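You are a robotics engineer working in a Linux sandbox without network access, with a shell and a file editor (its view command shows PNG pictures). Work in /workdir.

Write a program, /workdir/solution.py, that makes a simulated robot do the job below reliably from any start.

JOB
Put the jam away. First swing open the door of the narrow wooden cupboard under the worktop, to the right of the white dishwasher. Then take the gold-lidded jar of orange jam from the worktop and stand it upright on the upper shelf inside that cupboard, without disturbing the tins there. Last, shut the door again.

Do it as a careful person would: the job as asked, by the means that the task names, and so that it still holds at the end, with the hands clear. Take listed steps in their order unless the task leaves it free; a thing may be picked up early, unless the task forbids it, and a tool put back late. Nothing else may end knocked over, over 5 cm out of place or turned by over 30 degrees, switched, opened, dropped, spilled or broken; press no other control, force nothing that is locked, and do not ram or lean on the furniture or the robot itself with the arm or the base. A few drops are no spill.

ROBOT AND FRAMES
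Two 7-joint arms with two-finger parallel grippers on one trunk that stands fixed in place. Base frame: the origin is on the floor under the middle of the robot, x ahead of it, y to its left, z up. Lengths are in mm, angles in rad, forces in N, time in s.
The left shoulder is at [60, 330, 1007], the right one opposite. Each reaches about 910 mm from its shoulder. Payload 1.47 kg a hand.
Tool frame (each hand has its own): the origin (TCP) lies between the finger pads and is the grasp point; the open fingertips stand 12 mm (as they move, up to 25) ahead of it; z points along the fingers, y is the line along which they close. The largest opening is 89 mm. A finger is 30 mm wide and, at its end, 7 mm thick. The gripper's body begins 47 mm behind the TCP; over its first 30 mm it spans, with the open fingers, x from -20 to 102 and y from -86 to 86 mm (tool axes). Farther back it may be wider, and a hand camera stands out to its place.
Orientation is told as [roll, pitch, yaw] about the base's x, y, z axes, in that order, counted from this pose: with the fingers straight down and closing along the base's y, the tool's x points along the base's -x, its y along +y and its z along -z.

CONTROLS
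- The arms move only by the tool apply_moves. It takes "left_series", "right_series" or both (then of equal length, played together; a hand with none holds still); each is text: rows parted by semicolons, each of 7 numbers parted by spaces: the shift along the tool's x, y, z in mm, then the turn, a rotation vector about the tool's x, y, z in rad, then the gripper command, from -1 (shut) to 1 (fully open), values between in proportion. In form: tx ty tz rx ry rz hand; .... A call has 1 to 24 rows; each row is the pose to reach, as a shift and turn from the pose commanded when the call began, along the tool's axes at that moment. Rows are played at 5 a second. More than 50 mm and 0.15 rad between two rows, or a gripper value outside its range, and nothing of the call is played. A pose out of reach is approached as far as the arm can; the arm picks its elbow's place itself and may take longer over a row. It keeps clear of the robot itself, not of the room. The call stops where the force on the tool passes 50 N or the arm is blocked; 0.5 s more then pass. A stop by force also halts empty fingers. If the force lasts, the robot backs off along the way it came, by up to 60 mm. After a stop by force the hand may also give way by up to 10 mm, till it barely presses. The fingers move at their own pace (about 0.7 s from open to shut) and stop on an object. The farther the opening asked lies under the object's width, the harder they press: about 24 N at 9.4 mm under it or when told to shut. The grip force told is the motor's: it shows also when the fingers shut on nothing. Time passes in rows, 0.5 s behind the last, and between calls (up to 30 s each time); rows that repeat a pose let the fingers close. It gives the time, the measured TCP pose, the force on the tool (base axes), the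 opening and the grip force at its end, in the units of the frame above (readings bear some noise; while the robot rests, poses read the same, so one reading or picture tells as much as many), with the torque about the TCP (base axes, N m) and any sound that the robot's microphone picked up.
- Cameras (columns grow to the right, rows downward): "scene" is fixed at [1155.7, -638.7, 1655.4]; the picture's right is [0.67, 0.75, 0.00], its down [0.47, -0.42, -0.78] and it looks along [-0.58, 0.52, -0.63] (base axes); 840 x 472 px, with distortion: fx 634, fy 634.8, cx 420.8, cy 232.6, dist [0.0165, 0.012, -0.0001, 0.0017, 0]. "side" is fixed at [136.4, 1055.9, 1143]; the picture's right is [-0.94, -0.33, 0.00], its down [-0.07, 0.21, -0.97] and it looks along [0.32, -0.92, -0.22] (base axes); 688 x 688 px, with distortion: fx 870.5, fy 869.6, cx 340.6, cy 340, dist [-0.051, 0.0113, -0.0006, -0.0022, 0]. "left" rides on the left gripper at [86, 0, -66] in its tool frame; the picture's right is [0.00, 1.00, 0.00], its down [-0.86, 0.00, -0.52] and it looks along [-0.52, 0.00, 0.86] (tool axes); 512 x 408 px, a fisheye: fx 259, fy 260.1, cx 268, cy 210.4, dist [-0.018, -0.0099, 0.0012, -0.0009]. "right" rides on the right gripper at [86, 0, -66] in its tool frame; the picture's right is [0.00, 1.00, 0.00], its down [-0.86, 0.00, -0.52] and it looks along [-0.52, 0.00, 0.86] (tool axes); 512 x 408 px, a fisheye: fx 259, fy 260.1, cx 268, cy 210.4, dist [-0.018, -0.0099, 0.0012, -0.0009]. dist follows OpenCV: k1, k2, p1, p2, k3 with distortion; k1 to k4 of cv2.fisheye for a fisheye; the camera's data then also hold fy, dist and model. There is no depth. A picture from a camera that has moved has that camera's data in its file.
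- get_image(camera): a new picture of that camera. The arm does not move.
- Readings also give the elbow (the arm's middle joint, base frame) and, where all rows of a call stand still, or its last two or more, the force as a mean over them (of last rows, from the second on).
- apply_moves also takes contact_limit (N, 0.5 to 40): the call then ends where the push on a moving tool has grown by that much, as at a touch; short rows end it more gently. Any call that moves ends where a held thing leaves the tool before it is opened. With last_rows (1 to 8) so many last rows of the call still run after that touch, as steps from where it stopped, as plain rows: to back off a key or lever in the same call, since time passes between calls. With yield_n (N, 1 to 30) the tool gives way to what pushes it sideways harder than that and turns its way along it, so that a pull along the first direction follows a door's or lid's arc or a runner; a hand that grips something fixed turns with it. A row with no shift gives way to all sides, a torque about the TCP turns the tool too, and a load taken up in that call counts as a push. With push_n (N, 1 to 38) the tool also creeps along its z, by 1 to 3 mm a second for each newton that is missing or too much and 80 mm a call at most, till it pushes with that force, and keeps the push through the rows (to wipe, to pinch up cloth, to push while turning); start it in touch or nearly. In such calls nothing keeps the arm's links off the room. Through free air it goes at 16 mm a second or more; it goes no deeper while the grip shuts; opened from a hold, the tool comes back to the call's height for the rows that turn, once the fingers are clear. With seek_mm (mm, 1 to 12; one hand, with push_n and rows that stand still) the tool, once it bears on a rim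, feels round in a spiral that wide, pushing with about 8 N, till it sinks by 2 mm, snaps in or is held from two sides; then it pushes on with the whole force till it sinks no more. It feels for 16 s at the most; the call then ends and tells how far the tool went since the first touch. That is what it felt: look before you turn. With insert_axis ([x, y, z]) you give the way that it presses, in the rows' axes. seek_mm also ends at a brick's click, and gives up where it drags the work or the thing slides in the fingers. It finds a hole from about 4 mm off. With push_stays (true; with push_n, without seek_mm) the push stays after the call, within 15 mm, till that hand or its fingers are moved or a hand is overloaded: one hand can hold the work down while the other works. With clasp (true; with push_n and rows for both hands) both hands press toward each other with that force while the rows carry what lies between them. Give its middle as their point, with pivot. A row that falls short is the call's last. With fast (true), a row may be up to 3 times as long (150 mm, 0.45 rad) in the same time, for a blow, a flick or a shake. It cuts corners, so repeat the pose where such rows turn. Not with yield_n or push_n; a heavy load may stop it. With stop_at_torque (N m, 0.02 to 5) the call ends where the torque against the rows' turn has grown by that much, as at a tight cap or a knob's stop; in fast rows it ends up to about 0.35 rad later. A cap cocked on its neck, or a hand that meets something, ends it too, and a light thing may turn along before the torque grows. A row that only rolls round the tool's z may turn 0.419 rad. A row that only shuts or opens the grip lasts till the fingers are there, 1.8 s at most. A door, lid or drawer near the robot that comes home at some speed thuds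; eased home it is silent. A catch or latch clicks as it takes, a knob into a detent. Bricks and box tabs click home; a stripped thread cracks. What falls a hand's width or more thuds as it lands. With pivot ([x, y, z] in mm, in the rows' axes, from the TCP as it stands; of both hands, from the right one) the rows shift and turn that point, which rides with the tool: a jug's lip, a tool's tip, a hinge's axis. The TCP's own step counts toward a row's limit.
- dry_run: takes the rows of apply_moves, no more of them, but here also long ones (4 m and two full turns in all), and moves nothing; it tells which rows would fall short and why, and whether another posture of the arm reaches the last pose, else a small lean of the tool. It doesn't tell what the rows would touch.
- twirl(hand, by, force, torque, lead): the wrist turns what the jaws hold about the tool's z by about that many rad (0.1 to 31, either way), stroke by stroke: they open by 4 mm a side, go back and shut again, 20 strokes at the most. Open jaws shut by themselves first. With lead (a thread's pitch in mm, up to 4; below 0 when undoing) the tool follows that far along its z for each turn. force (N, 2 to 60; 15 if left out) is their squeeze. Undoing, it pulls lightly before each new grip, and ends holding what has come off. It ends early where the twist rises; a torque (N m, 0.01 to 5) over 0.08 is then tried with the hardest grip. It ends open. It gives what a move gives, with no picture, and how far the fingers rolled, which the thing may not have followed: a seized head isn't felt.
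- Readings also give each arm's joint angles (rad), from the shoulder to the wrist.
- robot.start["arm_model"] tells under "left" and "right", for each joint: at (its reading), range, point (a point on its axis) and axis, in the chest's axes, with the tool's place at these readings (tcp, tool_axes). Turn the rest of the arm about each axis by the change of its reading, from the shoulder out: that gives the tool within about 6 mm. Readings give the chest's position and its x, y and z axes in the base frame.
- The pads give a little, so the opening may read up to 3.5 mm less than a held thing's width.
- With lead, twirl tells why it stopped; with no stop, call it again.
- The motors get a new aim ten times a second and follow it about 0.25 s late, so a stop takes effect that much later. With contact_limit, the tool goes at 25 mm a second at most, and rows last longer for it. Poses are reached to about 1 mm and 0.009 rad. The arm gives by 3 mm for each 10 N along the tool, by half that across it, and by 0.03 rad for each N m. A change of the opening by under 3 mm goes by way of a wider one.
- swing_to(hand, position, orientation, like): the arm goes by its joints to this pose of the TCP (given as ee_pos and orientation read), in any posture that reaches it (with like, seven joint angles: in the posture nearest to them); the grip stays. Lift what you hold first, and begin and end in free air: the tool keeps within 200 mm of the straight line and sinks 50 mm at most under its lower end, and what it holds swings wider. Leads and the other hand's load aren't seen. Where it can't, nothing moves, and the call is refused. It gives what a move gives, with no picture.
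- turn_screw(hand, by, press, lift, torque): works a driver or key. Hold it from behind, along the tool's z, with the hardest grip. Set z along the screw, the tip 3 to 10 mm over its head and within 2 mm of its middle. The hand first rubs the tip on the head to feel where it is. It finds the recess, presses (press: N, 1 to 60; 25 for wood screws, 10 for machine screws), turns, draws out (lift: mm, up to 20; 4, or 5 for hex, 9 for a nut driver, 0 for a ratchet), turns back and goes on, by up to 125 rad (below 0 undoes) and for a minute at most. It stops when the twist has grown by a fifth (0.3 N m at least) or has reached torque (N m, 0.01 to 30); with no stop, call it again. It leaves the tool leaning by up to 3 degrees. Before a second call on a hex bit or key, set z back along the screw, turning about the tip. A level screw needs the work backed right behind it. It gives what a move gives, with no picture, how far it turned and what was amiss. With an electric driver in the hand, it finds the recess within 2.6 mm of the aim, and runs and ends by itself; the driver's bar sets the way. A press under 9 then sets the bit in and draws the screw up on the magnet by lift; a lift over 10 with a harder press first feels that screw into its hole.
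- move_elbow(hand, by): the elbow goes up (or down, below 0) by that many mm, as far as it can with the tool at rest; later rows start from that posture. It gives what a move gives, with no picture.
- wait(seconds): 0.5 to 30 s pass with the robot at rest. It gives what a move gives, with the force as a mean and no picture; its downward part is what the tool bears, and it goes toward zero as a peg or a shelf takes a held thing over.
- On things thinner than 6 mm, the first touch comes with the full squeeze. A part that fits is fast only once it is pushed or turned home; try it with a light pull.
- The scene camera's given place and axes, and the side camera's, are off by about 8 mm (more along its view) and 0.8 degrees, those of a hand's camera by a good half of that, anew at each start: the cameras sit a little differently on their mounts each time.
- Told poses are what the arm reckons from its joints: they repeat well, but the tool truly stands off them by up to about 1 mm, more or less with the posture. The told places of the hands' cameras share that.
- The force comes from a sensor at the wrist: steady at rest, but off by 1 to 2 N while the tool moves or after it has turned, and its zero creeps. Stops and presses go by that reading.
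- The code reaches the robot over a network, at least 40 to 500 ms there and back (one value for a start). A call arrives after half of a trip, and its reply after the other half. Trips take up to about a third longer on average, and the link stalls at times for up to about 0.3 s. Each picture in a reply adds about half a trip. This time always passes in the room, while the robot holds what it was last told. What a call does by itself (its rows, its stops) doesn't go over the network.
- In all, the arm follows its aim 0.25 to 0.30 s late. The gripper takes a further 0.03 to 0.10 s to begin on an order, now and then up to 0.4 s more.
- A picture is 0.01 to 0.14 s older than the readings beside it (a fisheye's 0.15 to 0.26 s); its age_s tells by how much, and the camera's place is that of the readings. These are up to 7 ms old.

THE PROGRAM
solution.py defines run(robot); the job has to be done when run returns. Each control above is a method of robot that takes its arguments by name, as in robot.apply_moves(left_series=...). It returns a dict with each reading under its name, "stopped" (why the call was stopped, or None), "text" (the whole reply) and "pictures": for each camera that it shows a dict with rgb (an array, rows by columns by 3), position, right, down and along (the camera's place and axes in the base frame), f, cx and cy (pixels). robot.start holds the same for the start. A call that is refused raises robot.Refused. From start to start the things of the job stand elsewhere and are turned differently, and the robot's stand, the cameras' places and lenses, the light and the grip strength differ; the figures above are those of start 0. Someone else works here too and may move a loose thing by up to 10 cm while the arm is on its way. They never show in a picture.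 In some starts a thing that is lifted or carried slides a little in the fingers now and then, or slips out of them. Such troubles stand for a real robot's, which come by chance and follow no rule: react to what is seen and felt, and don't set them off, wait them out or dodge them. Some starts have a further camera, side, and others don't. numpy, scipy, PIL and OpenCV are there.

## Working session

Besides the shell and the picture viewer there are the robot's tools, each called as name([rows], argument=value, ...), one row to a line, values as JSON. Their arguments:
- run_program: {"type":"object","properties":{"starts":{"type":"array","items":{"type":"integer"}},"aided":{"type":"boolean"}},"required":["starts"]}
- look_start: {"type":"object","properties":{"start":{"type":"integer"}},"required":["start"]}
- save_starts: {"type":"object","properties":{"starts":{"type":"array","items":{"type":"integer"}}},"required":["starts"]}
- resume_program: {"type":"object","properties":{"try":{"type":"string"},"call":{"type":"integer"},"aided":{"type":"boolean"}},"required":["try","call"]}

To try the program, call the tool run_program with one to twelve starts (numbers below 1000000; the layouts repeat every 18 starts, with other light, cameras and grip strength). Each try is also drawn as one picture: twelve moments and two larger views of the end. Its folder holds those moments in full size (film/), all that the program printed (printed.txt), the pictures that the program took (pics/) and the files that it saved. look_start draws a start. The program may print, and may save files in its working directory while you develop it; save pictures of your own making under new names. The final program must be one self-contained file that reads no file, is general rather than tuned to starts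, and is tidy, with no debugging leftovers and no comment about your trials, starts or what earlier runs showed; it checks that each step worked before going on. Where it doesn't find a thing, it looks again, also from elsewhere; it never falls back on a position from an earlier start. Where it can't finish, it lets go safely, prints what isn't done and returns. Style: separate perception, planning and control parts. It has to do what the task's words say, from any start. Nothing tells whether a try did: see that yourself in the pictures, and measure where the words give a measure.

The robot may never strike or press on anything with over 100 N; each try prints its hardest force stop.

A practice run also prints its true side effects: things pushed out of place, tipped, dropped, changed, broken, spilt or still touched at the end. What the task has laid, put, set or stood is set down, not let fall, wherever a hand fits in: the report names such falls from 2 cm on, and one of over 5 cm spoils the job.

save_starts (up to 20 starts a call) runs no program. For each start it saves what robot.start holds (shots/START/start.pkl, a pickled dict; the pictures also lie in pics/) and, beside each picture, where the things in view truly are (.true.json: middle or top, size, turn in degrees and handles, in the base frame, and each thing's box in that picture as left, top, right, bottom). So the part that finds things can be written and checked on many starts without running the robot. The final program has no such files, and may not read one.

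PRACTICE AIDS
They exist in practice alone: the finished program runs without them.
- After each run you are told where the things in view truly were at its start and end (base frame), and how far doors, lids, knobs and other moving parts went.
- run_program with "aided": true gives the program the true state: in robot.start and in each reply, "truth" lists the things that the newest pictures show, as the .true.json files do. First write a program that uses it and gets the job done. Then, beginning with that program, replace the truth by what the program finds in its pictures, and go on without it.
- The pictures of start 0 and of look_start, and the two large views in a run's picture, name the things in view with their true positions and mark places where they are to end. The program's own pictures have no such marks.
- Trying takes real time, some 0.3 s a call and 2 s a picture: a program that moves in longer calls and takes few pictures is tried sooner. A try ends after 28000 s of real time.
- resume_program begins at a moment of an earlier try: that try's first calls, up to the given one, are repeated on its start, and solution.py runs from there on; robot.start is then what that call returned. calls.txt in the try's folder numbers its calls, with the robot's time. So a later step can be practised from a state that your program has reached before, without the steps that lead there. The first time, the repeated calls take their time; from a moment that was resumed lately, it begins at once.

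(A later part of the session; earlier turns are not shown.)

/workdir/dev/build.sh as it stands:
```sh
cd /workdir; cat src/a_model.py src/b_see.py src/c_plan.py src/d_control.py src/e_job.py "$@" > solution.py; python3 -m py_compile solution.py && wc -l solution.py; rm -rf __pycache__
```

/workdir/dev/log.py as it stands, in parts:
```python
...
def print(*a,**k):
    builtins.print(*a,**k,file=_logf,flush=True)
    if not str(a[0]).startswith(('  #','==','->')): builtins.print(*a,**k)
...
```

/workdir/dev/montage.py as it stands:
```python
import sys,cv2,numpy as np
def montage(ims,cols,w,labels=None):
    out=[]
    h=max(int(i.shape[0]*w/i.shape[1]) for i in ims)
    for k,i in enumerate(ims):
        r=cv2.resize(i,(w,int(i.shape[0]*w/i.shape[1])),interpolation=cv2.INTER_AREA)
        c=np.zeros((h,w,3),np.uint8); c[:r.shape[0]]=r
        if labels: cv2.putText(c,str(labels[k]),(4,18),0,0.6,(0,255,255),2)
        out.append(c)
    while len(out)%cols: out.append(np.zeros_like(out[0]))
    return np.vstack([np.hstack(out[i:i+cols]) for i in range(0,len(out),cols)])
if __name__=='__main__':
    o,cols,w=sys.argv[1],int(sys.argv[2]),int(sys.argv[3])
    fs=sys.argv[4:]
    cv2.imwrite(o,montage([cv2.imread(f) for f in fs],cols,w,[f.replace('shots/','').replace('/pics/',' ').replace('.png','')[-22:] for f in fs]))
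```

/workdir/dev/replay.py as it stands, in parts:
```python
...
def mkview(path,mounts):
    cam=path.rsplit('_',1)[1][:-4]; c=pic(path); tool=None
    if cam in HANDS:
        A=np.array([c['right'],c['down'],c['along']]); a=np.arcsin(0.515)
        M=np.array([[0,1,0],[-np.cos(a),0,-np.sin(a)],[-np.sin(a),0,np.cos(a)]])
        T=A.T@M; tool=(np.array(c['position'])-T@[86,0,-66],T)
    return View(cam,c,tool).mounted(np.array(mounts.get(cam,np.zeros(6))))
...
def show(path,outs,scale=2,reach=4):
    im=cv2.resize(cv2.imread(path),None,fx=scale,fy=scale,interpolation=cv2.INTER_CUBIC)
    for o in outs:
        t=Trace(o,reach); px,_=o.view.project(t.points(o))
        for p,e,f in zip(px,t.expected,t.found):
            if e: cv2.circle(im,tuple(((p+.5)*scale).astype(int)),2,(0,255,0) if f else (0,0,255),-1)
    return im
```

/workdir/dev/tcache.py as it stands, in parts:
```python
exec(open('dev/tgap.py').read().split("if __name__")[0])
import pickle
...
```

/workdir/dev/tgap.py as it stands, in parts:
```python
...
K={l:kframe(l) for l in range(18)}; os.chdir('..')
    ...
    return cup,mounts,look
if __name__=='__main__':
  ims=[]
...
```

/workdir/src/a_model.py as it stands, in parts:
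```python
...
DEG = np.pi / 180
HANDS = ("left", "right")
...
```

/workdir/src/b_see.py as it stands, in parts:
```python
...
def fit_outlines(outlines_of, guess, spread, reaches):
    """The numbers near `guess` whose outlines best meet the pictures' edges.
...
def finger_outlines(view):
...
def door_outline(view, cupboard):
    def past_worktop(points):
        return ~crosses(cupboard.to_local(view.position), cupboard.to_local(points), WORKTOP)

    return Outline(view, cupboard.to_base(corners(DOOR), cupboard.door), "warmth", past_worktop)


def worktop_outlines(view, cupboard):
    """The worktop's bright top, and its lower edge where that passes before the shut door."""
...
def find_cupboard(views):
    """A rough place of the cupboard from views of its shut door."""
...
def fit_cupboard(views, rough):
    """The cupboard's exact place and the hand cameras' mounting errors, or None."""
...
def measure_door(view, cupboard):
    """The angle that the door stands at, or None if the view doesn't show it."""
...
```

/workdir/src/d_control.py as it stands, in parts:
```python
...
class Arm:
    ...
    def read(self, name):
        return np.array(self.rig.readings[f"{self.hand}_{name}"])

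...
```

View /tmp/m.png

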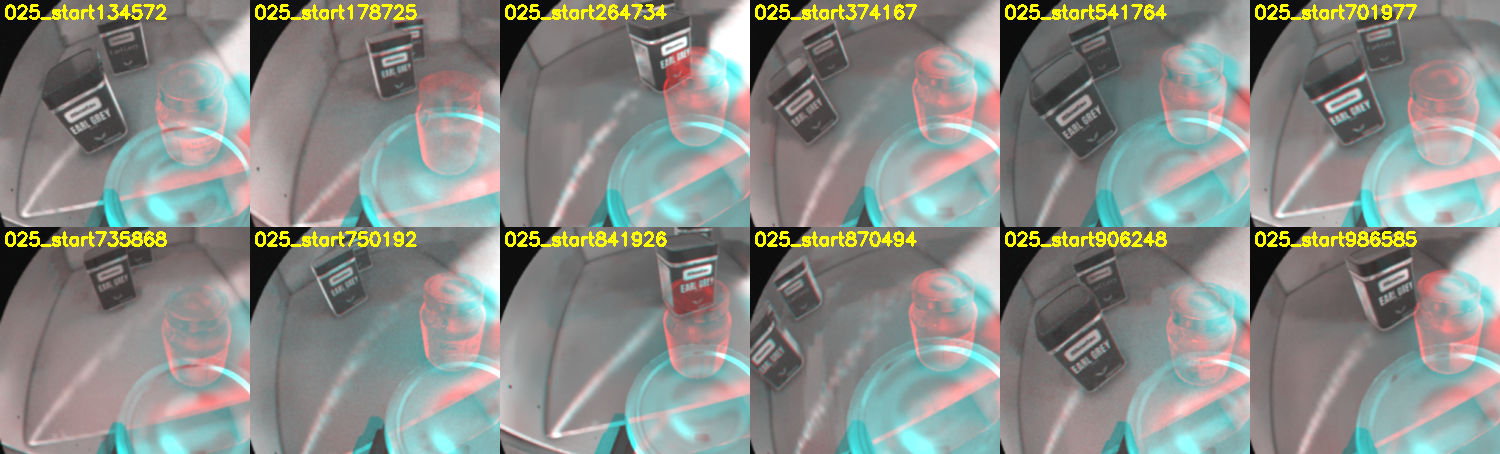

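View /workdir/runs/025_start134572/film.png

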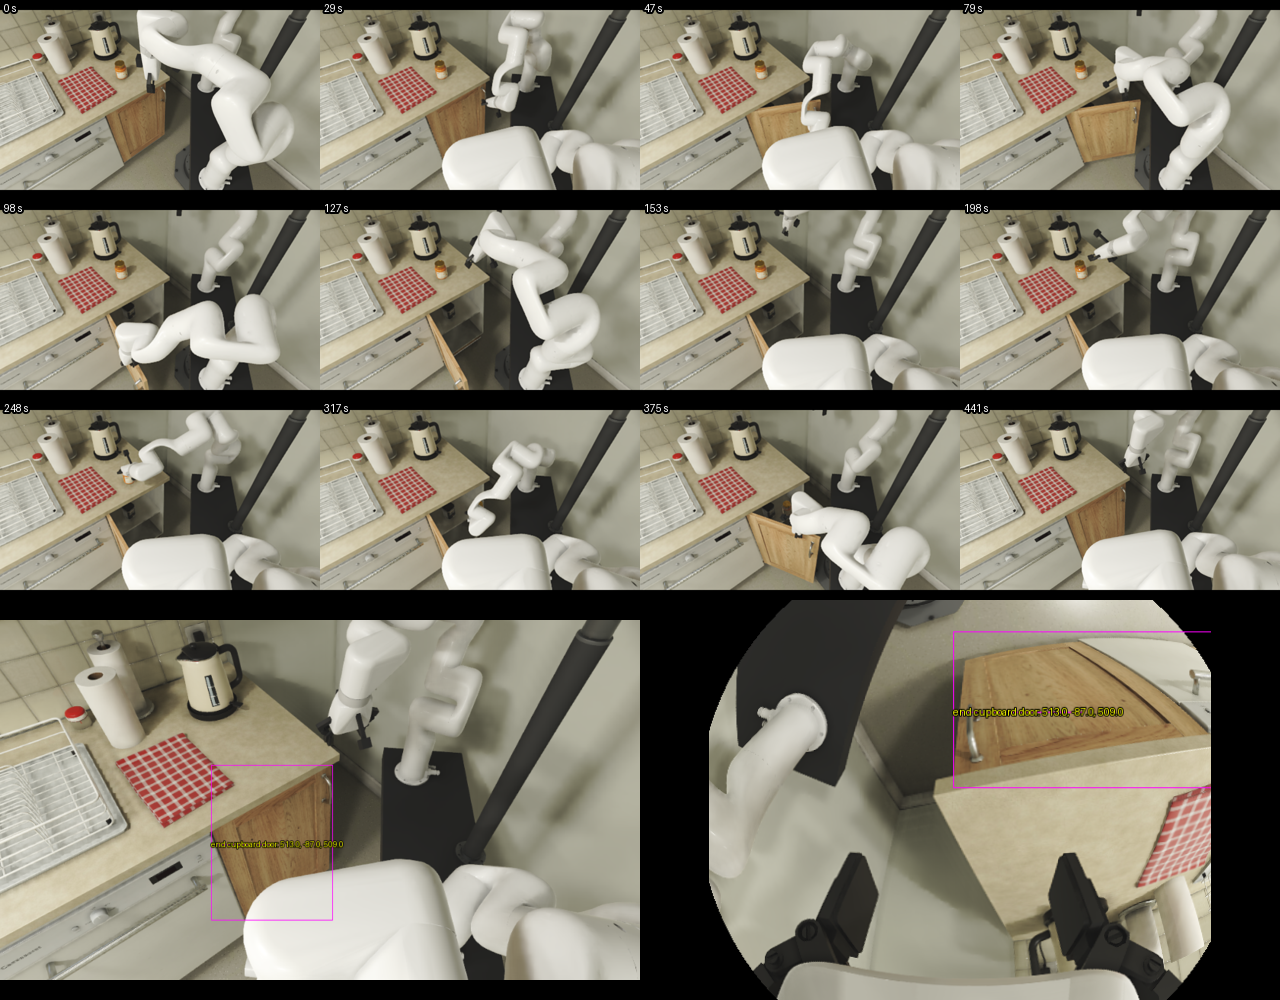

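run_program(starts=[841731,841912,469151,825786,891256,538207,869538,403598,866836,930797,517865,172328])

```text
start 841731: the program ran to its end; ended at 329 s after 140 calls; force stops 0; side effects: none; picture: runs/026_start841731/film.png
truly, at the start (base frame, mm): end cupboard door middle [513.0, -157.0, 509.0], turned to 0.0 degrees (shut 0.0, open 108.0); apricot jam jar middle [455.0, -378.0, 951.0], turned 140.0 degrees; lid middle [455.0, -378.0, 999.0], turned 140.0 degrees; kettle switch middle [704.0, -474.0, 938.0], turned to 0.0 degrees (shut 0.0, open 14.0)
truly, at the end (base frame, mm): end cupboard door middle [513.0, -157.0, 509.0], turned to -0.0 degrees (shut 0.0, open 108.0); apricot jam jar middle [492.0, -300.0, 570.0], turned 166.0 degrees
truly, parts that move: end cupboard door turns from 0 (shut) to 108 (open) degrees: 0 at the start, 0 to 95.3 on the way, -0 at the end; kettle switch turns from 0 (shut) to 14 (open) degrees: 0 at the start, 0 to 0 on the way, 0 at the end; dishwasher start button slides from 0 (shut) to 2 (open) mm: -0 at the start, -0 to -0 on the way, -0 at the end; kettle lid turns from 0 (shut) to 82 (open) degrees: -0 at the start, -0 to -0 on the way, -0 at the end
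Done: the jar stands on the upper shelf and the door is shut.

start 841912: the program ran to its end; ended at 252 s after 114 calls; force stops 0; side effects: none; picture: runs/026_start841912/film.png
truly, at the start (base frame, mm): end cupboard door middle [724.0, 1.0, 509.0], turned to 0.0 degrees (shut 0.0, open 108.0); apricot jam jar middle [785.0, -134.0, 951.0], turned 133.0 degrees
truly, at the end (base frame, mm): end cupboard door middle [724.0, 1.0, 509.0], turned to 0.0 degrees (shut 0.0, open 108.0); apricot jam jar middle [797.0, -89.0, 570.0], turned 162.0 degrees
truly, parts that move: end cupboard door turns from 0 (shut) to 108 (open) degrees: 0 at the start, 0 to 95.1 on the way, 0 at the end; dishwasher start button slides from 0 (shut) to 2 (open) mm: -0 at the start, -0 to -0 on the way, -0 at the end; kettle switch turns from 0 (shut) to 14 (open) degrees: 0 at the start, 0 to 0 on the way, 0 at the end; kettle lid turns from 0 (shut) to 82 (open) degrees: -0 at the start, -0 to -0 on the way, -0 at the end
Done: the jar stands on the upper shelf and the door is shut.

start 469151: the program ran to its end; ended at 252 s after 115 calls; force stops 0; side effects: none; picture: runs/026_start469151/film.png
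truly, at the start (base frame, mm): end cupboard door middle [513.0, -87.0, 509.0], turned to 0.0 degrees (shut 0.0, open 108.0); apricot jam jar middle [627.0, -233.0, 951.0], turned 156.0 degrees; lid middle [627.0, -233.0, 999.0], turned 156.0 degrees
truly, at the end (base frame, mm): end cupboard door middle [513.0, -87.0, 509.0], turned to 0.0 degrees (shut 0.0, open 108.0); apricot jam jar middle [472.0, -231.0, 570.0], turned 120.0 degrees
truly, parts that move: end cupboard door turns from 0 (shut) to 108 (open) degrees: 0 at the start, 0 to 95.5 on the way, 0 at the end; kettle switch turns from 0 (shut) to 14 (open) degrees: 0 at the start, 0 to 0 on the way, 0 at the end; dishwasher start button slides from 0 (shut) to 2 (open) mm: -0 at the start, -0 to -0 on the way, -0 at the end; kettle lid turns from 0 (shut) to 82 (open) degrees: -0 at the start, -0 to -0 on the way, -0 at the end
Done: the jar stands on the upper shelf and the door is shut.

start 825786: the program ran to its end; ended at 305 s after 129 calls; force stops 0; side effects: none; picture: runs/026_start825786/film.png
truly, at the start (base frame, mm): end cupboard door middle [674.0, 51.0, 509.0], turned to 0.0 degrees (shut 0.0, open 108.0); apricot jam jar middle [821.0, -144.0, 951.0], turned 13.0 degrees
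truly, at the end (base frame, mm): end cupboard door middle [674.0, 51.0, 509.0], turned to 0.0 degrees (shut 0.0, open 108.0); apricot jam jar middle [760.0, -50.0, 570.0], turned 24.0 degrees
truly, parts that move: end cupboard door turns from 0 (shut) to 108 (open) degrees: 0 at the start, 0 to 95.5 on the way, 0 at the end; dishwasher start button slides from 0 (shut) to 2 (open) mm: -0 at the start, -0 to -0 on the way, -0 at the end; kettle switch turns from 0 (shut) to 14 (open) degrees: 0 at the start, 0 to 0 on the way, 0 at the end; kettle lid turns from 0 (shut) to 82 (open) degrees: -0 at the start, -0 to -0 on the way, -0 at the end
Done: the jar stands on the upper shelf and the door is shut.

start 891256: the program ran to its end; ended at 264 s after 121 calls; force stops 0; side effects: none; picture: runs/026_start891256/film.png
truly, at the start (base frame, mm): end cupboard door middle [513.0, -87.0, 509.0], turned to 0.0 degrees (shut 0.0, open 108.0); apricot jam jar middle [632.0, -199.0, 951.0], turned -107.0 degrees; lid middle [632.0, -199.0, 999.0], turned -107.0 degrees
truly, at the end (base frame, mm): end cupboard door middle [513.0, -87.0, 509.0], turned to -0.0 degrees (shut 0.0, open 108.0); apricot jam jar middle [500.0, -223.0, 570.0], turned -139.0 degrees
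truly, parts that move: end cupboard door turns from 0 (shut) to 108 (open) degrees: 0 at the start, 0 to 95.8 on the way, -0 at the end; kettle switch turns from 0 (shut) to 14 (open) degrees: 0 at the start, 0 to 0 on the way, 0 at the end; dishwasher start button slides from 0 (shut) to 2 (open) mm: -0 at the start, -0 to -0 on the way, -0 at the end; kettle lid turns from 0 (shut) to 82 (open) degrees: -0 at the start, -0 to -0 on the way, -0 at the end
Done: the jar stands on the upper shelf and the door is shut.

start 538207: the program ran to its end; ended at 248 s after 122 calls; force stops 0; side effects: none; picture: runs/026_start538207/film.png
truly, at the start (base frame, mm): end cupboard door middle [654.0, -299.0, 509.0], turned to 0.0 degrees (shut 0.0, open 108.0); apricot jam jar middle [552.0, -478.0, 951.0], turned 89.0 degrees; lid middle [552.0, -478.0, 999.0], turned 89.0 degrees
truly, at the end (base frame, mm): end cupboard door middle [654.0, -299.0, 509.0], turned to 0.0 degrees (shut 0.0, open 108.0); apricot jam jar middle [634.0, -423.0, 570.0], turned 120.0 degrees
truly, parts that move: end cupboard door turns from 0 (shut) to 108 (open) degrees: 0 at the start, 0 to 95.6 on the way, 0 at the end; dishwasher start button slides from 0 (shut) to 2 (open) mm: -0 at the start, -0 to -0 on the way, -0 at the end; kettle lid turns from 0 (shut) to 82 (open) degrees: -0 at the start, -0 to -0 on the way, -0 at the end; kettle switch turns from 0 (shut) to 14 (open) degrees: 0 at the start, 0 to 0 on the way, 0 at the end
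Done: the jar stands on the upper shelf and the door is shut.

start 869538: the program ran to its end; ended at 256 s after 114 calls; force stops 0; side effects: none; picture: runs/026_start869538/film.png
truly, at the start (base frame, mm): end cupboard door middle [654.0, -299.0, 509.0], turned to 0.0 degrees (shut 0.0, open 108.0); apricot jam jar middle [553.0, -416.0, 951.0], turned -13.0 degrees; lid middle [553.0, -416.0, 999.0], turned -13.0 degrees
truly, at the end (base frame, mm): end cupboard door middle [654.0, -299.0, 509.0], turned to 0.0 degrees (shut 0.0, open 108.0); apricot jam jar middle [690.0, -383.0, 570.0], turned -8.0 degrees
truly, parts that move: end cupboard door turns from 0 (shut) to 108 (open) degrees: 0 at the start, 0 to 95.5 on the way, 0 at the end; dishwasher start button slides from 0 (shut) to 2 (open) mm: -0 at the start, -0 to -0 on the way, -0 at the end; kettle switch turns from 0 (shut) to 14 (open) degrees: 0 at the start, 0 to 0 on the way, 0 at the end
Done: the jar stands on the upper shelf and the door is shut.

start 403598: the program ran to its end; ended at 264 s after 119 calls; force stops 0; side effects: none; picture: runs/026_start403598/film.png
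truly, at the start (base frame, mm): end cupboard door middle [624.0, 1.0, 509.0], turned to 0.0 degrees (shut 0.0, open 108.0); apricot jam jar middle [775.0, 30.0, 951.0], turned -119.0 degrees; lid middle [775.0, 30.0, 999.0], turned -119.0 degrees
truly, at the end (base frame, mm): end cupboard door middle [624.0, 1.0, 509.0], turned to -0.0 degrees (shut 0.0, open 108.0); apricot jam jar middle [696.0, -108.0, 570.0], turned -135.0 degrees
truly, parts that move: end cupboard door turns from 0 (shut) to 108 (open) degrees: 0 at the start, 0 to 95.4 on the way, -0 at the end; dishwasher start button slides from 0 (shut) to 2 (open) mm: -0 at the start, -0 to -0 on the way, -0 at the end; kettle switch turns from 0 (shut) to 14 (open) degrees: 0 at the start, 0 to 0 on the way, 0 at the end; kettle lid turns from 0 (shut) to 82 (open) degrees: -0 at the start, -0 to -0 on the way, -0 at the end
Done: the jar stands on the upper shelf and the door is shut.

start 866836: the program ran to its end; ended at 281 s after 121 calls; force stops 0; side effects: none; picture: runs/026_start866836/film.png
truly, at the start (base frame, mm): end cupboard door middle [674.0, 51.0, 509.0], turned to 0.0 degrees (shut 0.0, open 108.0); apricot jam jar middle [777.0, -69.0, 951.0], turned -39.0 degrees
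truly, at the end (base frame, mm): end cupboard door middle [674.0, 51.0, 509.0], turned to -0.0 degrees (shut 0.0, open 108.0); apricot jam jar middle [759.0, -39.0, 570.0], turned -30.0 degrees
truly, parts that move: end cupboard door turns from 0 (shut) to 108 (open) degrees: 0 at the start, 0 to 95.3 on the way, -0 at the end; dishwasher start button slides from 0 (shut) to 2 (open) mm: -0 at the start, -0 to -0 on the way, -0 at the end; kettle switch turns from 0 (shut) to 14 (open) degrees: 0 at the start, 0 to 0 on the way, 0 at the end; kettle lid turns from 0 (shut) to 82 (open) degrees: -0 at the start, -0 to -0 on the way, -0 at the end
Done: the jar stands on the upper shelf and the door is shut.

start 930797: the program ran to its end; ended at 427 s after 217 calls; force stops 0; side effects: none; picture: runs/026_start930797/film.png
truly, at the start (base frame, mm): end cupboard door middle [513.0, -87.0, 509.0], turned to 0.0 degrees (shut 0.0, open 108.0); apricot jam jar middle [627.0, -233.0, 951.0], turned 156.0 degrees; lid middle [627.0, -233.0, 999.0], turned 156.0 degrees
truly, at the end (base frame, mm): end cupboard door middle [513.0, -87.0, 509.0], turned to 0.0 degrees (shut 0.0, open 108.0); apricot jam jar middle [473.0, -231.0, 570.0], turned 136.0 degrees
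truly, parts that move: end cupboard door turns from 0 (shut) to 108 (open) degrees: 0 at the start, 0 to 95.1 on the way, 0 at the end; kettle switch turns from 0 (shut) to 14 (open) degrees: 0 at the start, 0 to 0 on the way, 0 at the end; dishwasher start button slides from 0 (shut) to 2 (open) mm: -0 at the start, -0 to -0 on the way, -0 at the end; kettle lid turns from 0 (shut) to 82 (open) degrees: -0 at the start, -0 to -0 on the way, -0 at the end
Backing off: the right arm stopped: what it holds slipped, and the fingers closed to 60 mm.
Backing off: neither arm has a free way from the jar to the shelf.
Done: the jar stands on the upper shelf and the door is shut.

start 517865: the program ran to its end; ended at 287 s after 116 calls; force stops 0; side effects: none; picture: runs/026_start517865/film.png
truly, at the start (base frame, mm): end cupboard door middle [513.0, -87.0, 509.0], turned to 0.0 degrees (shut 0.0, open 108.0); apricot jam jar middle [631.0, -187.0, 951.0], turned -66.0 degrees; lid middle [631.0, -187.0, 999.0], turned -66.0 degrees
truly, at the end (base frame, mm): end cupboard door middle [513.0, -87.0, 509.0], turned to 0.0 degrees (shut 0.0, open 108.0); apricot jam jar middle [510.0, -213.0, 570.0], turned -75.0 degrees
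truly, parts that move: end cupboard door turns from 0 (shut) to 108 (open) degrees: 0 at the start, 0 to 95.5 on the way, 0 at the end; kettle switch turns from 0 (shut) to 14 (open) degrees: 0 at the start, 0 to 0 on the way, 0 at the end; dishwasher start button slides from 0 (shut) to 2 (open) mm: -0 at the start, -0 to -0 on the way, -0 at the end; kettle lid turns from 0 (shut) to 82 (open) degrees: -0 at the start, -0 to -0 on the way, -0 at the end
Done: the jar stands on the upper shelf and the door is shut.

start 172328: the program ran to its end; ended at 343 s after 191 calls; force stops 0; side effects: none; picture: runs/026_start172328/film.png
truly, at the start (base frame, mm): end cupboard door middle [477.0, -122.0, 509.0], turned to 0.0 degrees (shut 0.0, open 108.0); apricot jam jar middle [457.0, -322.0, 951.0], turned -137.0 degrees; lid middle [457.0, -322.0, 999.0], turned -137.0 degrees; kettle switch middle [669.0, -439.0, 938.0], turned to 0.0 degrees (shut 0.0, open 14.0); dishwasher start button middle [669.0, 94.0, 771.0], slid to -0.0 (shut 0.0, open 2.0); kettle lid middle [774.0, -471.0, 1115.0], turned to -0.0 degrees (shut 0.0, open 82.0)
truly, at the end (base frame, mm): end cupboard door middle [477.0, -122.0, 509.0], turned to 0.0 degrees (shut 0.0, open 108.0); apricot jam jar middle [474.0, -249.0, 570.0], turned -116.0 degrees
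truly, parts that move: end cupboard door turns from 0 (shut) to 108 (open) degrees: 0 at the start, 0 to 95.1 on the way, 0 at the end; kettle switch turns from 0 (shut) to 14 (open) degrees: 0 at the start, 0 to 0 on the way, 0 at the end; dishwasher start button slides from 0 (shut) to 2 (open) mm: -0 at the start, -0 to -0 on the way, -0 at the end; kettle lid turns from 0 (shut) to 82 (open) degrees: -0 at the start, -0 to -0 on the way, -0 at the end
Backing off: no camera shows the door.
Backing off: no camera shows the door.
Backing off: no camera shows the door.
Backing off: no camera shows the door.
Backing off: no camera shows the door.
Backing off: no camera shows the door.
Stopped: no camera shows the door.  Not done: shutting the door.
```

```bash
cd /workdir && export OMP_NUM_THREADS=1; python3 dev/tins3.py runs/026* | grep -v tight | cut -d' ' -f1-4 | tr '\n' ';'; echo; r=runs/026_start172328; ls $r/pics/*.png | xargs -n1 basename | tr '\n' ' '; echo; awk '{printf "%s:%s ", $1, substr($4,1,3)}' $r/calls.txt | cut -c700-; echo; awk '{printf "%s:%s ", $1, substr($4,1,3)}' runs/026_start930797/calls.txt | cut -c300-1500; python3 dev/montage.py /tmp/m.png 3 500 $(ls $r/pics/*.png | tail -6)
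```

```text
0 28 026_start172328 14;0 57 026_start403598 2;0 71 026_start469151 17;0 30 026_start517865 5;0 45 026_start538207 7;0 63 026_start825786 0;0 48 026_start841731 15;0 13 026_start841912 16;0 9 026_start866836 10;0 9 026_start869538 12;0 68 026_start891256 4;0 62 026_start930797 17;12 runs; fewest patches;
000_left.png 000_right.png 000_scene.png 000_side.png 045_left.png 047_left.png 050_left.png 065_left.png 075_left.png 088_left.png 094_left.png 101_left.png 108_left.png 110_left.png 113_left.png 118_left.png 128_left.png 137_left.png 145_left.png 157_left.png 165_right.png 166_scene.png 167_side.png 173_right.png 187_right.png 188_scene.png 189_side.png 195_right.png 196_scene.png 197_side.png 203_right.png 204_scene.png 205_side.png 211_right.png 212_scene.png 213_side.png 219_right.png 220_scene.png 221_side.png 
 102:app 103:get 104:app 105:app 106:app 107:app 108:app 109:app 110:app 111:get 112:app 113:swi 114:swi 115:swi 116:swi 117:dry 118:get 119:app 120:app 121:app 122:app 123:app 124:app 125:app 126:app 127:app 128:get 129:swi 130:swi 131:dry 132:swi 133:swi 134:dry 135:get 136:get 137:get 138:app 139:app 140:swi 141:swi 142:dry 143:get 144:app 145:app 146:app 147:app 148:app 149:app 150:app 151:app 152:app 153:app 154:app 155:get 156:get 157:get 158:app 159:app 160:swi 161:swi 162:dry 163:get 164:get 165:get 166:app 167:app 168:swi 169:swi 170:dry 171:get 172:get 173:get 174:app 175:app 176:swi 177:swi 178:dry 179:get 180:get 181:get 182:app 183:app 184:swi 185:swi 186:dry 187:get 188:get 189:get 190:app 191:app 

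45:app 46:swi 47:swi 48:dry 49:app 50:get 51:app 52:swi 53:swi 54:dry 55:swi 56:swi 57:swi 58:swi 59:swi 60:swi 61:dry 62:get 63:app 64:get 65:app 66:get 67:app 68:app 69:app 70:app 71:app 72:app 73:app 74:app 75:app 76:swi 77:swi 78:swi 79:swi 80:dry 81:app 82:get 83:app 84:swi 85:swi 86:swi 87:swi 88:swi 89:swi 90:swi 91:swi 92:swi 93:swi 94:swi 95:swi 96:swi 97:swi 98:swi 99:swi 100:swi 101:swi 102:swi 103:swi 104:swi 105:swi 106:dry 107:swi 108:swi 109:swi 110:swi 111:swi 112:swi 113:app 114:app 115:swi 116:swi 117:swi 118:swi 119:dry 120:app 121:get 122:app 123:swi 124:swi 125:swi 126:swi 127:swi 128:swi 129:dry 130:swi 131:swi 132:swi 133:swi 134:swi 135:swi 136:swi 137:swi 138:swi 139:swi 140:swi 141:swi 142:swi 143:swi 144:swi 145:swi 146:swi 147:swi 148:swi 149:swi 150:swi 151:dry 152:swi 153:swi 154:swi 155:swi 156:dry 157:get 158:app 159:get 160:app 161:get 162:app 163:app 164:app 165:get 166:app 167:app 168:app 169:app 170:app 171:app 172:app 173:app 174:get 175:app 176:app 177:app 178:app 179:app 180:app 181:get 182:app 183:swi 184:swi 185:swi 186:swi 187:dry 188:get 189:app 190:app 191:app 192:app 193:app 194:app 195:app 196:app 197:app 198:get 199:swi 200:swi 201:dry 
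```

View /tmp/m.png

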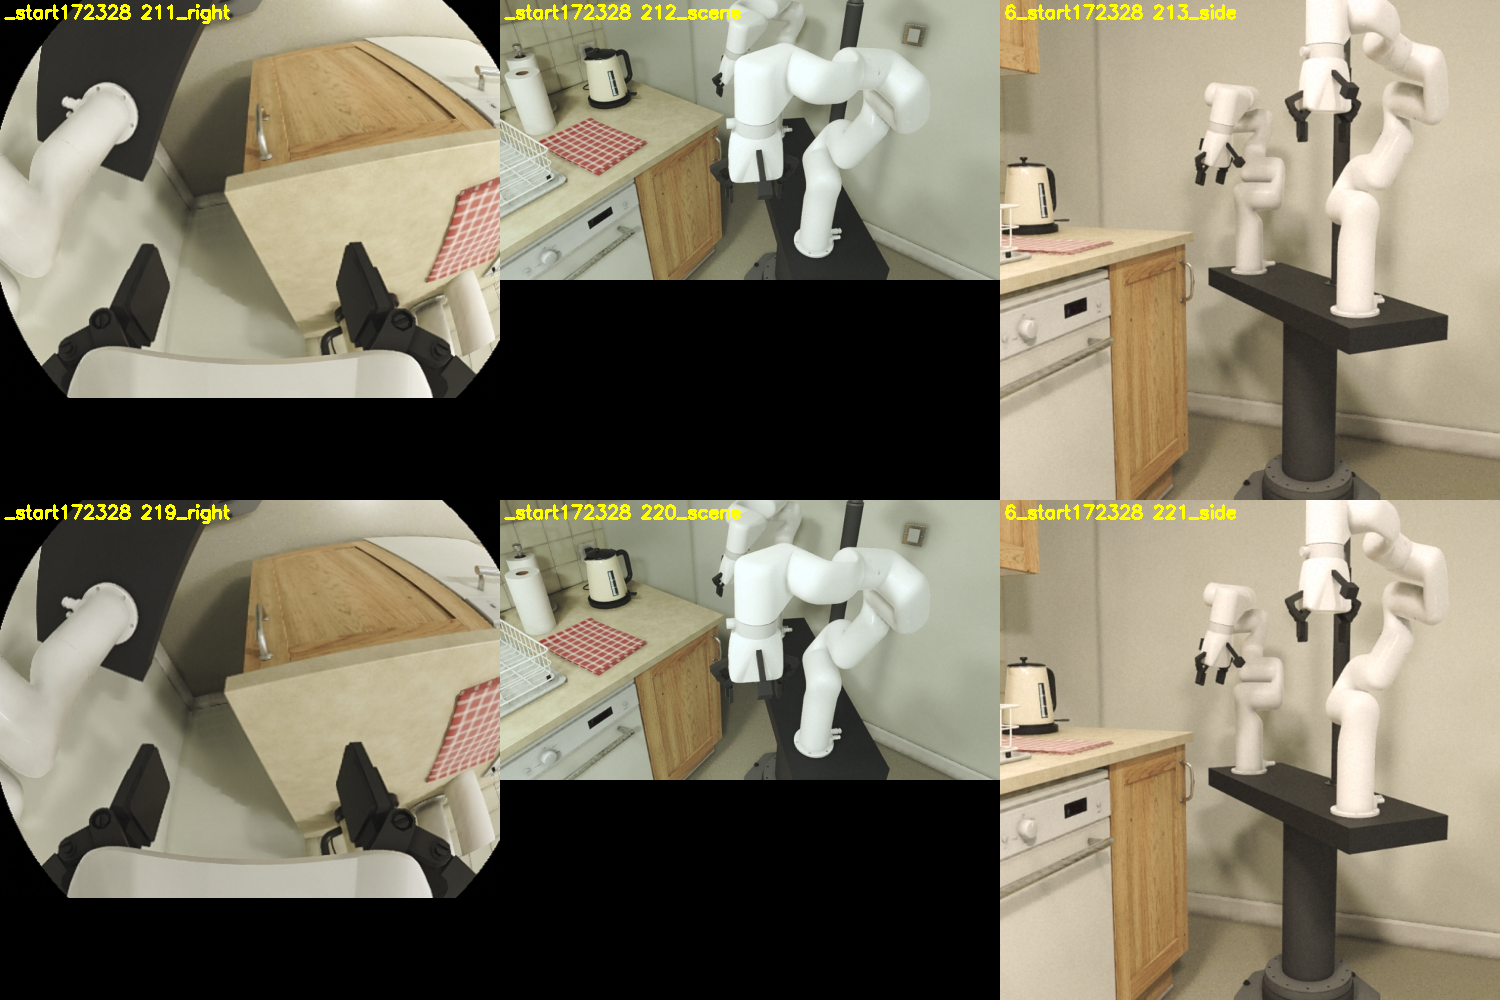

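```bash
cd /workdir && export OMP_NUM_THREADS=1; awk '{printf "%s:%s ", $1, substr($4,1,3)}' runs/026_start172328/calls.txt | cut -c1-330; cat > /tmp/t.py <<'E'
exec(open('dev/tgap.py').read().split("if __name__")[0])
from montage import montage
np.set_printoptions(precision=4)
run='runs/026_start172328'; P=run+'/pics/'
hv=[mkview(P+f'000_{c}.png',{}) for c in HANDS]; rv=[mkview(P+f'000_{c}.png',{}) for c in('scene','side')]
rough=find_cupboard(hv+rv); c1,m1=fit_cupboard(hv,rough); print('true',K[14]);print(rough);print(c1,m1)
cup,mounts=fit_cupboard(hv+[mkview(P+f,m1) for f in('047_left.png','050_left.png')],c1); print(cup,mounts)
ims=[];L=[]
for f,a in (('000_right',0),('000_left',0),('165_right',27),('187_right',0),('212_scene',0),('213_side',0)):
    v=mkview(P+f+'.png',mounts); c=replace(cup,door=a*DEG); r=measure_door(v,c)
    print(f,r and r/DEG, fit_outlines(lambda n:[door_outline(v,replace(cup,door=n[0]))],[a*DEG],[.2],(12,6,4)))
    ims.append(show(P+f+'.png',[door_outline(v,c)]+(finger_outlines(v)+worktop_outlines(v,c) if v.tool else [])));L.append(f)
cv2.imwrite('/tmp/m.png',montage(ims,3,520,L))
E
python3 /tmp/t.py
```

```text
1:swi 2:swi 3:dry 4:swi 5:swi 6:dry 7:swi 8:swi 9:dry 10:swi 11:swi 12:dry 13:swi 14:swi 15:dry 16:swi 17:swi 18:dry 19:swi 20:swi 21:dry 22:swi 23:swi 24:dry 25:swi 26:swi 27:dry 28:swi 29:swi 30:dry 31:swi 32:swi 33:swi 34:swi 35:swi 36:dry 37:get 38:app 39:get 40:app 41:get 42:app 43:app 44:app 45:app 46:app 47:app 48:app 49:
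true (np.float64(630.0), np.float64(43.0), np.float64(-0.7853981633974483))
Cupboard(x=np.float64(637.5), y=np.float64(30.0), yaw=np.float64(-0.8509), door=0.0)
Cupboard(x=np.float64(626.5694226533578), y=np.float64(43.48765907110953), yaw=np.float64(-0.7802959207463914), door=0.0) {'left': array([ 4.0572, -0.6704,  2.2575,  0.001 ,  0.0048,  0.0006]), 'right': array([ 6.4348,  2.6706, -6.3883,  0.0133,  0.0048, -0.0146])}
Cupboard(x=np.float64(628.4550249505345), y=np.float64(43.570857595646075), yaw=np.float64(-0.7849167584740718), door=0.0) {'left': array([ 4.2156, -0.9671,  2.377 ,  0.0047,  0.0045, -0.0024]), 'right': array([ 6.6296,  2.1522, -6.1504,  0.0184,  0.0054, -0.0169])}
000_right None (array([-0.2109]), array([[1, 2]]))
000_left -0.03440803603618684 (array([-0.0006]), array([[71, 73]]))
165_right None (array([0.4416]), array([[ 41, 122]]))
187_right None (array([0.0055]), array([[26, 76]]))
212_scene None (array([-0.0211]), array([[24, 34]]))
213_side None (array([0.0223]), array([[17, 39]]))
```

View /tmp/m.png

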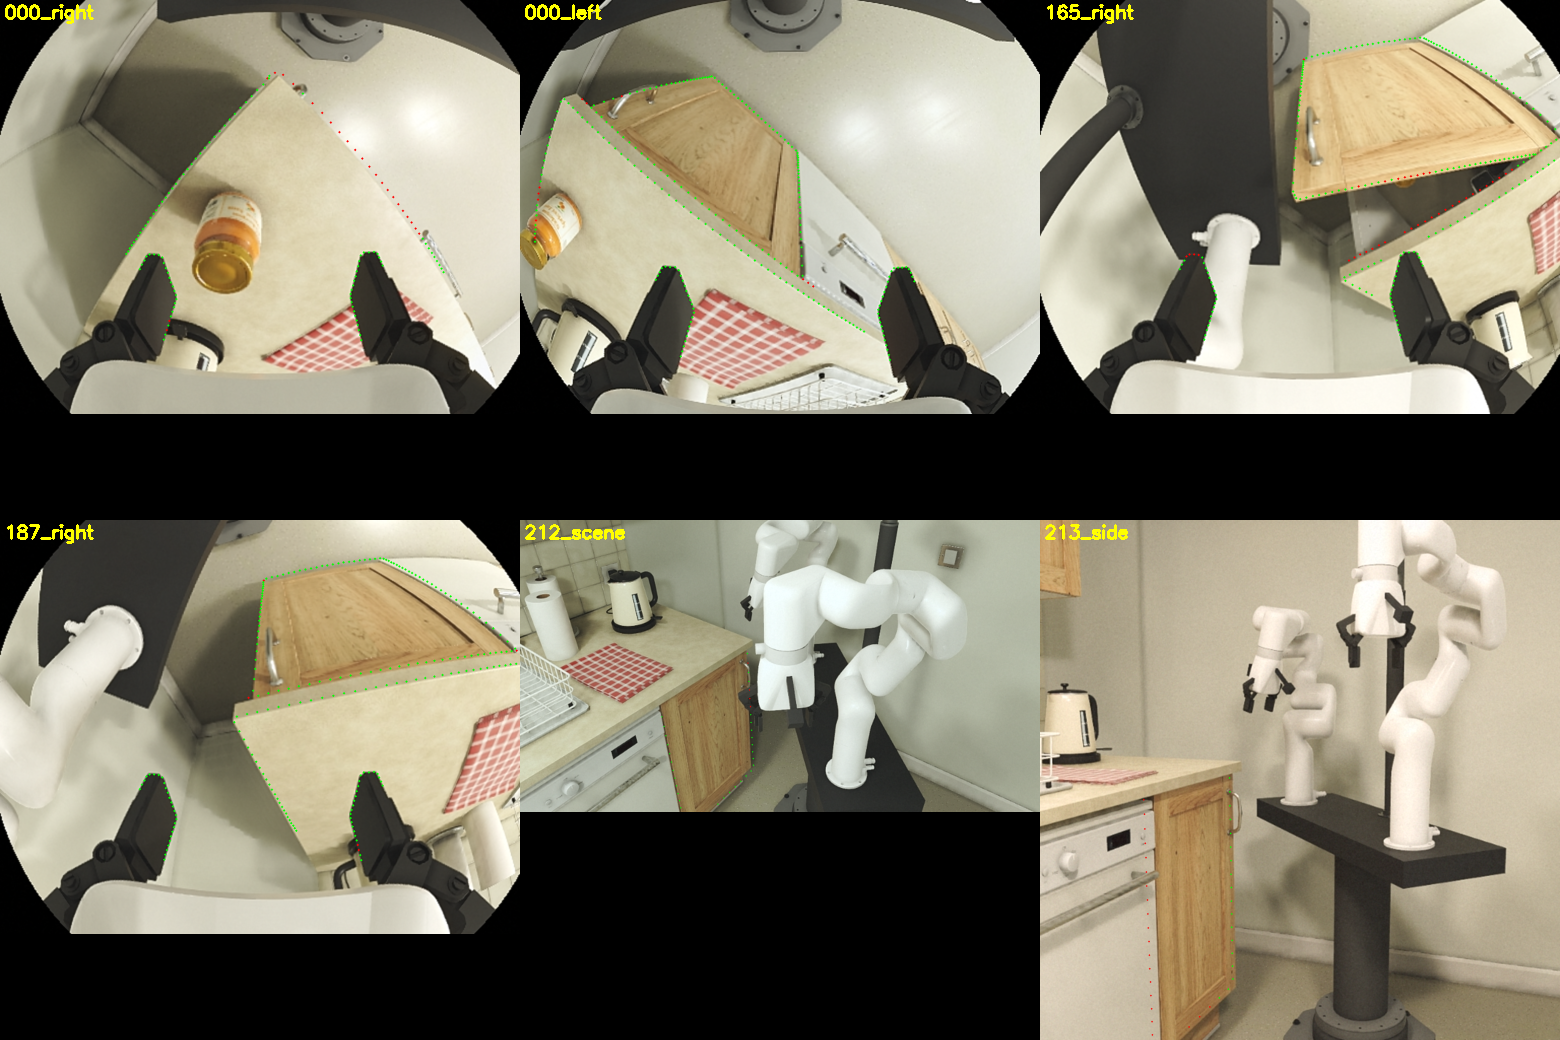

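```bash
cd /workdir && sh dev/build.sh dev/log.py; for r in runs/02[0-6]*; do echo "$(grep -c swing_to $r/calls.txt) $(grep -c dry_run $r/calls.txt) $(( ${r##*start} % 18 )) ${r##*/}"; done | sort -rn | head -16; for r in runs/02[0-6]*; do n=$(ls $r/pics/*scene.png | wc -l); [ $n -gt 1 ] && echo $r $n; done
```

```text
1402 solution.py
95 17 17 026_start930797
55 23 14 026_start172328
34 8 7 024_start857761
34 16 4 025_start134572
34 10 14 021_start303458
32 8 7 026_start538207
32 8 7 023_start948499
32 8 7 021_start174013
32 8 7 020_start85039
32 12 17 024_start382913
31 9 9 024_start203607
31 8 10 025_start735868
30 8 10 021_start565516
30 12 5 023_start693077
30 12 17 024_start682757
30 12 17 024_start408257
runs/026_start172328 7
```

run_program(starts=[172328,930797])

```text
start 172328: the program ran to its end; ended at 367 s after 199 calls; force stops 0; side effects: none; picture: runs/027_start172328/film.png
truly, at the start (base frame, mm): end cupboard door middle [477.0, -122.0, 509.0], turned to 0.0 degrees (shut 0.0, open 108.0); apricot jam jar middle [457.0, -322.0, 951.0], turned -137.0 degrees; lid middle [457.0, -322.0, 999.0], turned -137.0 degrees; kettle switch middle [669.0, -439.0, 938.0], turned to 0.0 degrees (shut 0.0, open 14.0); dishwasher start button middle [669.0, 94.0, 771.0], slid to -0.0 (shut 0.0, open 2.0); kettle lid middle [774.0, -471.0, 1115.0], turned to -0.0 degrees (shut 0.0, open 82.0)
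truly, at the end (base frame, mm): end cupboard door middle [477.0, -122.0, 509.0], turned to 0.0 degrees (shut 0.0, open 108.0); apricot jam jar middle [513.0, -208.0, 570.0], turned -136.0 degrees
truly, parts that move: end cupboard door turns from 0 (shut) to 108 (open) degrees: 0 at the start, 0 to 95.4 on the way, 0 at the end; kettle switch turns from 0 (shut) to 14 (open) degrees: 0 at the start, 0 to 0 on the way, 0 at the end; dishwasher start button slides from 0 (shut) to 2 (open) mm: -0 at the start, -0 to -0 on the way, -0 at the end; kettle lid turns from 0 (shut) to 82 (open) degrees: -0 at the start, -0 to -0 on the way, -0 at the end
Backing off: no camera shows the door.
Backing off: no camera shows the door.
Backing off: no camera shows the door.
Backing off: no camera shows the door.
Backing off: no camera shows the door.
Backing off: no camera shows the door.
Stopped: no camera shows the door.  Not done: shutting the door.

start 930797: the program ran to its end; ended at 278 s after 121 calls; force stops 0; side effects: none; picture: runs/027_start930797/film.png
truly, at the start (base frame, mm): end cupboard door middle [513.0, -87.0, 509.0], turned to 0.0 degrees (shut 0.0, open 108.0); apricot jam jar middle [627.0, -233.0, 951.0], turned 156.0 degrees; lid middle [627.0, -233.0, 999.0], turned 156.0 degrees
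truly, at the end (base frame, mm): end cupboard door middle [513.0, -87.0, 509.0], turned to 0.0 degrees (shut 0.0, open 108.0); apricot jam jar middle [473.0, -230.0, 570.0], turned 142.0 degrees
truly, parts that move: end cupboard door turns from 0 (shut) to 108 (open) degrees: 0 at the start, 0 to 95.6 on the way, 0 at the end; kettle switch turns from 0 (shut) to 14 (open) degrees: 0 at the start, 0 to 0 on the way, 0 at the end; dishwasher start button slides from 0 (shut) to 2 (open) mm: -0 at the start, -0 to -0 on the way, -0 at the end; kettle lid turns from 0 (shut) to 82 (open) degrees: -0 at the start, -0 to -0 on the way, -0 at the end
Done: the jar stands on the upper shelf and the door is shut.
```

```bash
cd /workdir && cp /tmp/solution_v3.py solution.py; sed -E 's/ F \[.*\] op [0-9.]+ [0-9.-]+//' runs/027_start172328/log.txt | cut -c1-330 | head -24; echo ....; grep -h "would fall short" runs/0[12]*/log.txt | cut -c1-300 | sed -E 's/#[0-9]+//' | sort | uniq -c | sort -rn | head -12; echo; grep -c "allows False" runs/0[12]*/log.txt | grep -v ':0'; grep -ho "dq [0-9.]*" runs/01[4-8]*/log.txt runs/027*/log.txt | sort | uniq -c | tail -22 | tr '\n' ';'
```

```text
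== survey
-> fit_cupboard ([626.4381, 43.0586, -0.7806, 0.0], {'left': [4.2409, -0.1561, 2.8284, 0.0002, 0.0058, 0.0001], 'right': [5.659, 1.9878, -5.3727, 0.014, 0.0047, -0.015]})
== swing_by_handle
  #1 swing l t 7.5 [443.6, 318.6, 1158.2] q [ 0.32 -0.31 -0.2   1.81 -0.12  1.61 -2.23] dq 0.04   
  #2 swing l t 8.8 [298.5, 561.2, 1179.3] q [ 0.08 -0.53 -0.55  1.82 -0.27  1.77 -2.03] dq 0.00   
-> allows True
  #3 dry_run left every row is in reach 
-> bring_arm left 0.5 [ 0.08 -0.52 -0.54  1.82 -0.27  1.78 -2.03]
  #4 swing r t 12.6 [310.7, -214.4, 1123.0] q [ 1.09 -0.77 -0.3   2.21 -0.37  1.66 -1.79] dq 0.03   
  #5 swing r t 14.1 [268.0, -157.0, 1069.4] q [ 0.8  -0.65  0.08  2.32 -0.2   1.56 -1.23] dq 0.01   
-> allows True
  #6 dry_run right right hand would fall short: row 7 (row 7: the arm would meet the robot's body; short by 6.0 mm and 0.017 rad; another posture of the arm reaches the last pose) 
  #7 swing r t 16.4 [268.1, -157.2, 1069.7] q [ 0.8  -0.66  0.08  2.32 -0.2   1.56 -1.23] dq 0.00   
  #8 swing r t 17.3 [268.1, -157.2, 1069.7] q [ 0.8  -0.66  0.08  2.32 -0.2   1.56 -1.23] dq 0.00   
-> allows True
  #9 dry_run right right hand would fall short: row 7 (row 7: the arm would meet the robot's body; short by 6.0 mm and 0.017 rad; another posture of the arm reaches the last pose) 
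  #10 swing r t 19.5 [268.1, -157.2, 1069.7] q [ 0.8  -0.66  0.08  2.32 -0.2   1.56 -1.23] dq 0.00   
  #11 swing r t 20.4 [268.1, -157.2, 1069.7] q [ 0.8  -0.66  0.08  2.32 -0.2   1.56 -1.23] dq 0.00   
-> allows True
  #12 dry_run right right hand would fall short: row 7 (row 7: the arm would meet the robot's body; short by 6.0 mm and 0.017 rad; another posture of the arm reaches the last pose) 
  #13 swing r t 22.4 [268.1, -157.2, 1069.7] q [ 0.8  -0.66  0.08  2.32 -0.2   1.56 -1.23] dq 0.00   
  #14 swing r t 23.4 [268.1, -157.2, 1069.7] q [ 0.8  -0.66  0.08  2.32 -0.2   1.56 -1.23] dq 0.00   
-> allows True
  #15 dry_run right right hand would fall short: row 7 (row 7: the arm would meet the robot's body; short by 6.0 mm and 0.017 rad; another posture of the arm reaches the last pose) 
....
      6    dry_run right right hand would fall short: row 7 (row 7: the arm would meet the robot's body; short by 6.0 mm and 0.017 rad; another posture of the arm reaches the last pose) 
      2    dry_run right right hand would fall short: row 7 (row 7: the arm would meet the robot's body; short by 5.0 mm and 0.017 rad; another posture of the arm reaches the last pose) 

runs/010_start27/log.txt:2
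runs/014_start12/log.txt:1
runs/014_start15/log.txt:200
runs/014_start3/log.txt:200
runs/014_start8/log.txt:2
runs/015_start8/log.txt:6
runs/016_start8/log.txt:1
runs/017_start44/log.txt:1
runs/018_start40/log.txt:1
runs/018_start46/log.txt:1
runs/018_start52/log.txt:14
runs/018_start54/log.txt:4
runs/018_start61/log.txt:1
     47 dq 0.07;     40 dq 0.08;     15 dq 0.09;     14 dq 0.10;     14 dq 0.11;      2 dq 0.12;      3 dq 0.13;      5 dq 0.14;      2 dq 0.15;      1 dq 0.16;      3 dq 0.17;      3 dq 0.18;      1 dq 0.19;      1 dq 0.20;      1 dq 0.22;      1 dq 0.24;      1 dq 0.25;      1 dq 0.26;      2 dq 0.27;      1 dq 0.28;      1 dq 0.29;      1 dq 0.32;
```

```bash
cd /workdir && for r in 018_start52 018_start54; do echo $r; grep -B2 "allows False" runs/$r/log.txt | sed -E 's/ F \[.*\] op [0-9.]+ [0-9.-]+//' | cut -c1-140 | head -24; grep -E "^==|allows|bring_arm" runs/$r/log.txt | cut -c1-24 | uniq -c | tr -s ' ' | tr '\n' ';' | cut -c1-1500; echo; done; cat dev/x4.py | head -30; sed -n 84,113p runs/026_start930797/calls.txt | awk '{printf "%s ", $2}'
```

```text
018_start52
  #59 get_image right  door=95.1 jar=[786.0, -134.0, 999.0],0
-> jar_offset [1.15 1.12 0.67]
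-> allows False
-> allows False
-> allows False
-> allows False
-> allows False
-> allows False
-> allows False
-> allows False
-> allows False
-> allows False
-> allows False
-> allows False
-> allows False
-> allows False
 1 == survey; 1 == swing_by_handle; 1 -> allows True; 1 -> bring_arm left 0.4 [ ; 1 -> allows True; 1 -> bring_arm right 4.9 [; 1 == swing_by_edge; 1 -> allows True; 1 -> bring_arm right 2.1 [; 1 == inspect_shelf; 1 -> allows True; 1 -> bring_arm right 1.4 [; 1 == search_jar; 1 -> allows True; 1 -> bring_arm right 0.8 [; 1 == take_jar; 1 -> allows True; 1 -> bring_arm right 6.1 [; 14 -> allows False; 1 -> allows True; 1 == back_off; 1 == take_jar; 1 -> allows True; 1 -> bring_arm right 5.9 [; 1 == back_off; 1 == search_jar; 1 -> allows True; 1 -> bring_arm right 0.4 [; 1 == take_jar; 1 -> allows True; 1 -> bring_arm right 4.8 [; 1 == stand_jar;

018_start54
  #68 get_image right  door=94.9 jar=[821.0, -146.0, 998.0],0
-> jar_offset [-0.16 -2.01 -0.05]
-> allows False
-> allows False
-> allows False
-> allows False
 1 == survey; 1 == swing_by_handle; 1 -> allows True; 1 -> bring_arm right 0.3 [; 1 -> allows True; 1 -> bring_arm left 6.4 [ ; 1 == swing_by_edge; 1 -> allows True; 1 -> bring_arm left 1.8 [-; 1 == inspect_shelf; 1 -> allows True; 1 -> bring_arm left 1.3 [ ; 1 == search_jar; 1 -> allows True; 1 -> bring_arm left 0.6 [ ; 1 == take_jar; 1 -> allows True; 1 -> bring_arm left 0.5 [ ; 1 -> allows True; 1 -> bring_arm right 5.5 [; 4 -> allows False; 1 -> allows True; 1 == back_off; 1 == take_jar; 1 -> allows True; 1 -> bring_arm right 4.8 [; 1 == back_off; 1 == search_jar; 1 -> allows True; 1 -> bring_arm right 0.5 [; 1 == take_jar; 1 -> allows True; 1 -> bring_arm right 4.7 [; 1 == stand_jar;


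_stand=Job.stand_jar
def _abort(self,route):
    """Dev only: break off the carry twice, to exercise the way back to the worktop."""
    n=self.broken=getattr(self,'broken',0)+1
    if n>2: return _stand(self,route)
    high,low,mouth=route["carry"]
    self.arm.move([high],STEADY)
    self.arm.move([(high+low)/2] if n==1 else [low,mouth],LADEN)
    raise Trouble('broken off')
Job.stand_jar=_abort
178.4 179.7 181.0 182.4 184.1 185.0 186.7 187.6 189.2 190.1 191.8 192.7 194.3 195.2 196.8 197.7 199.5 200.4 203.5 205.0 206.2 207.5 207.7 212.3 214.1 215.9 217.6 219.4 222.1 223.0 
```

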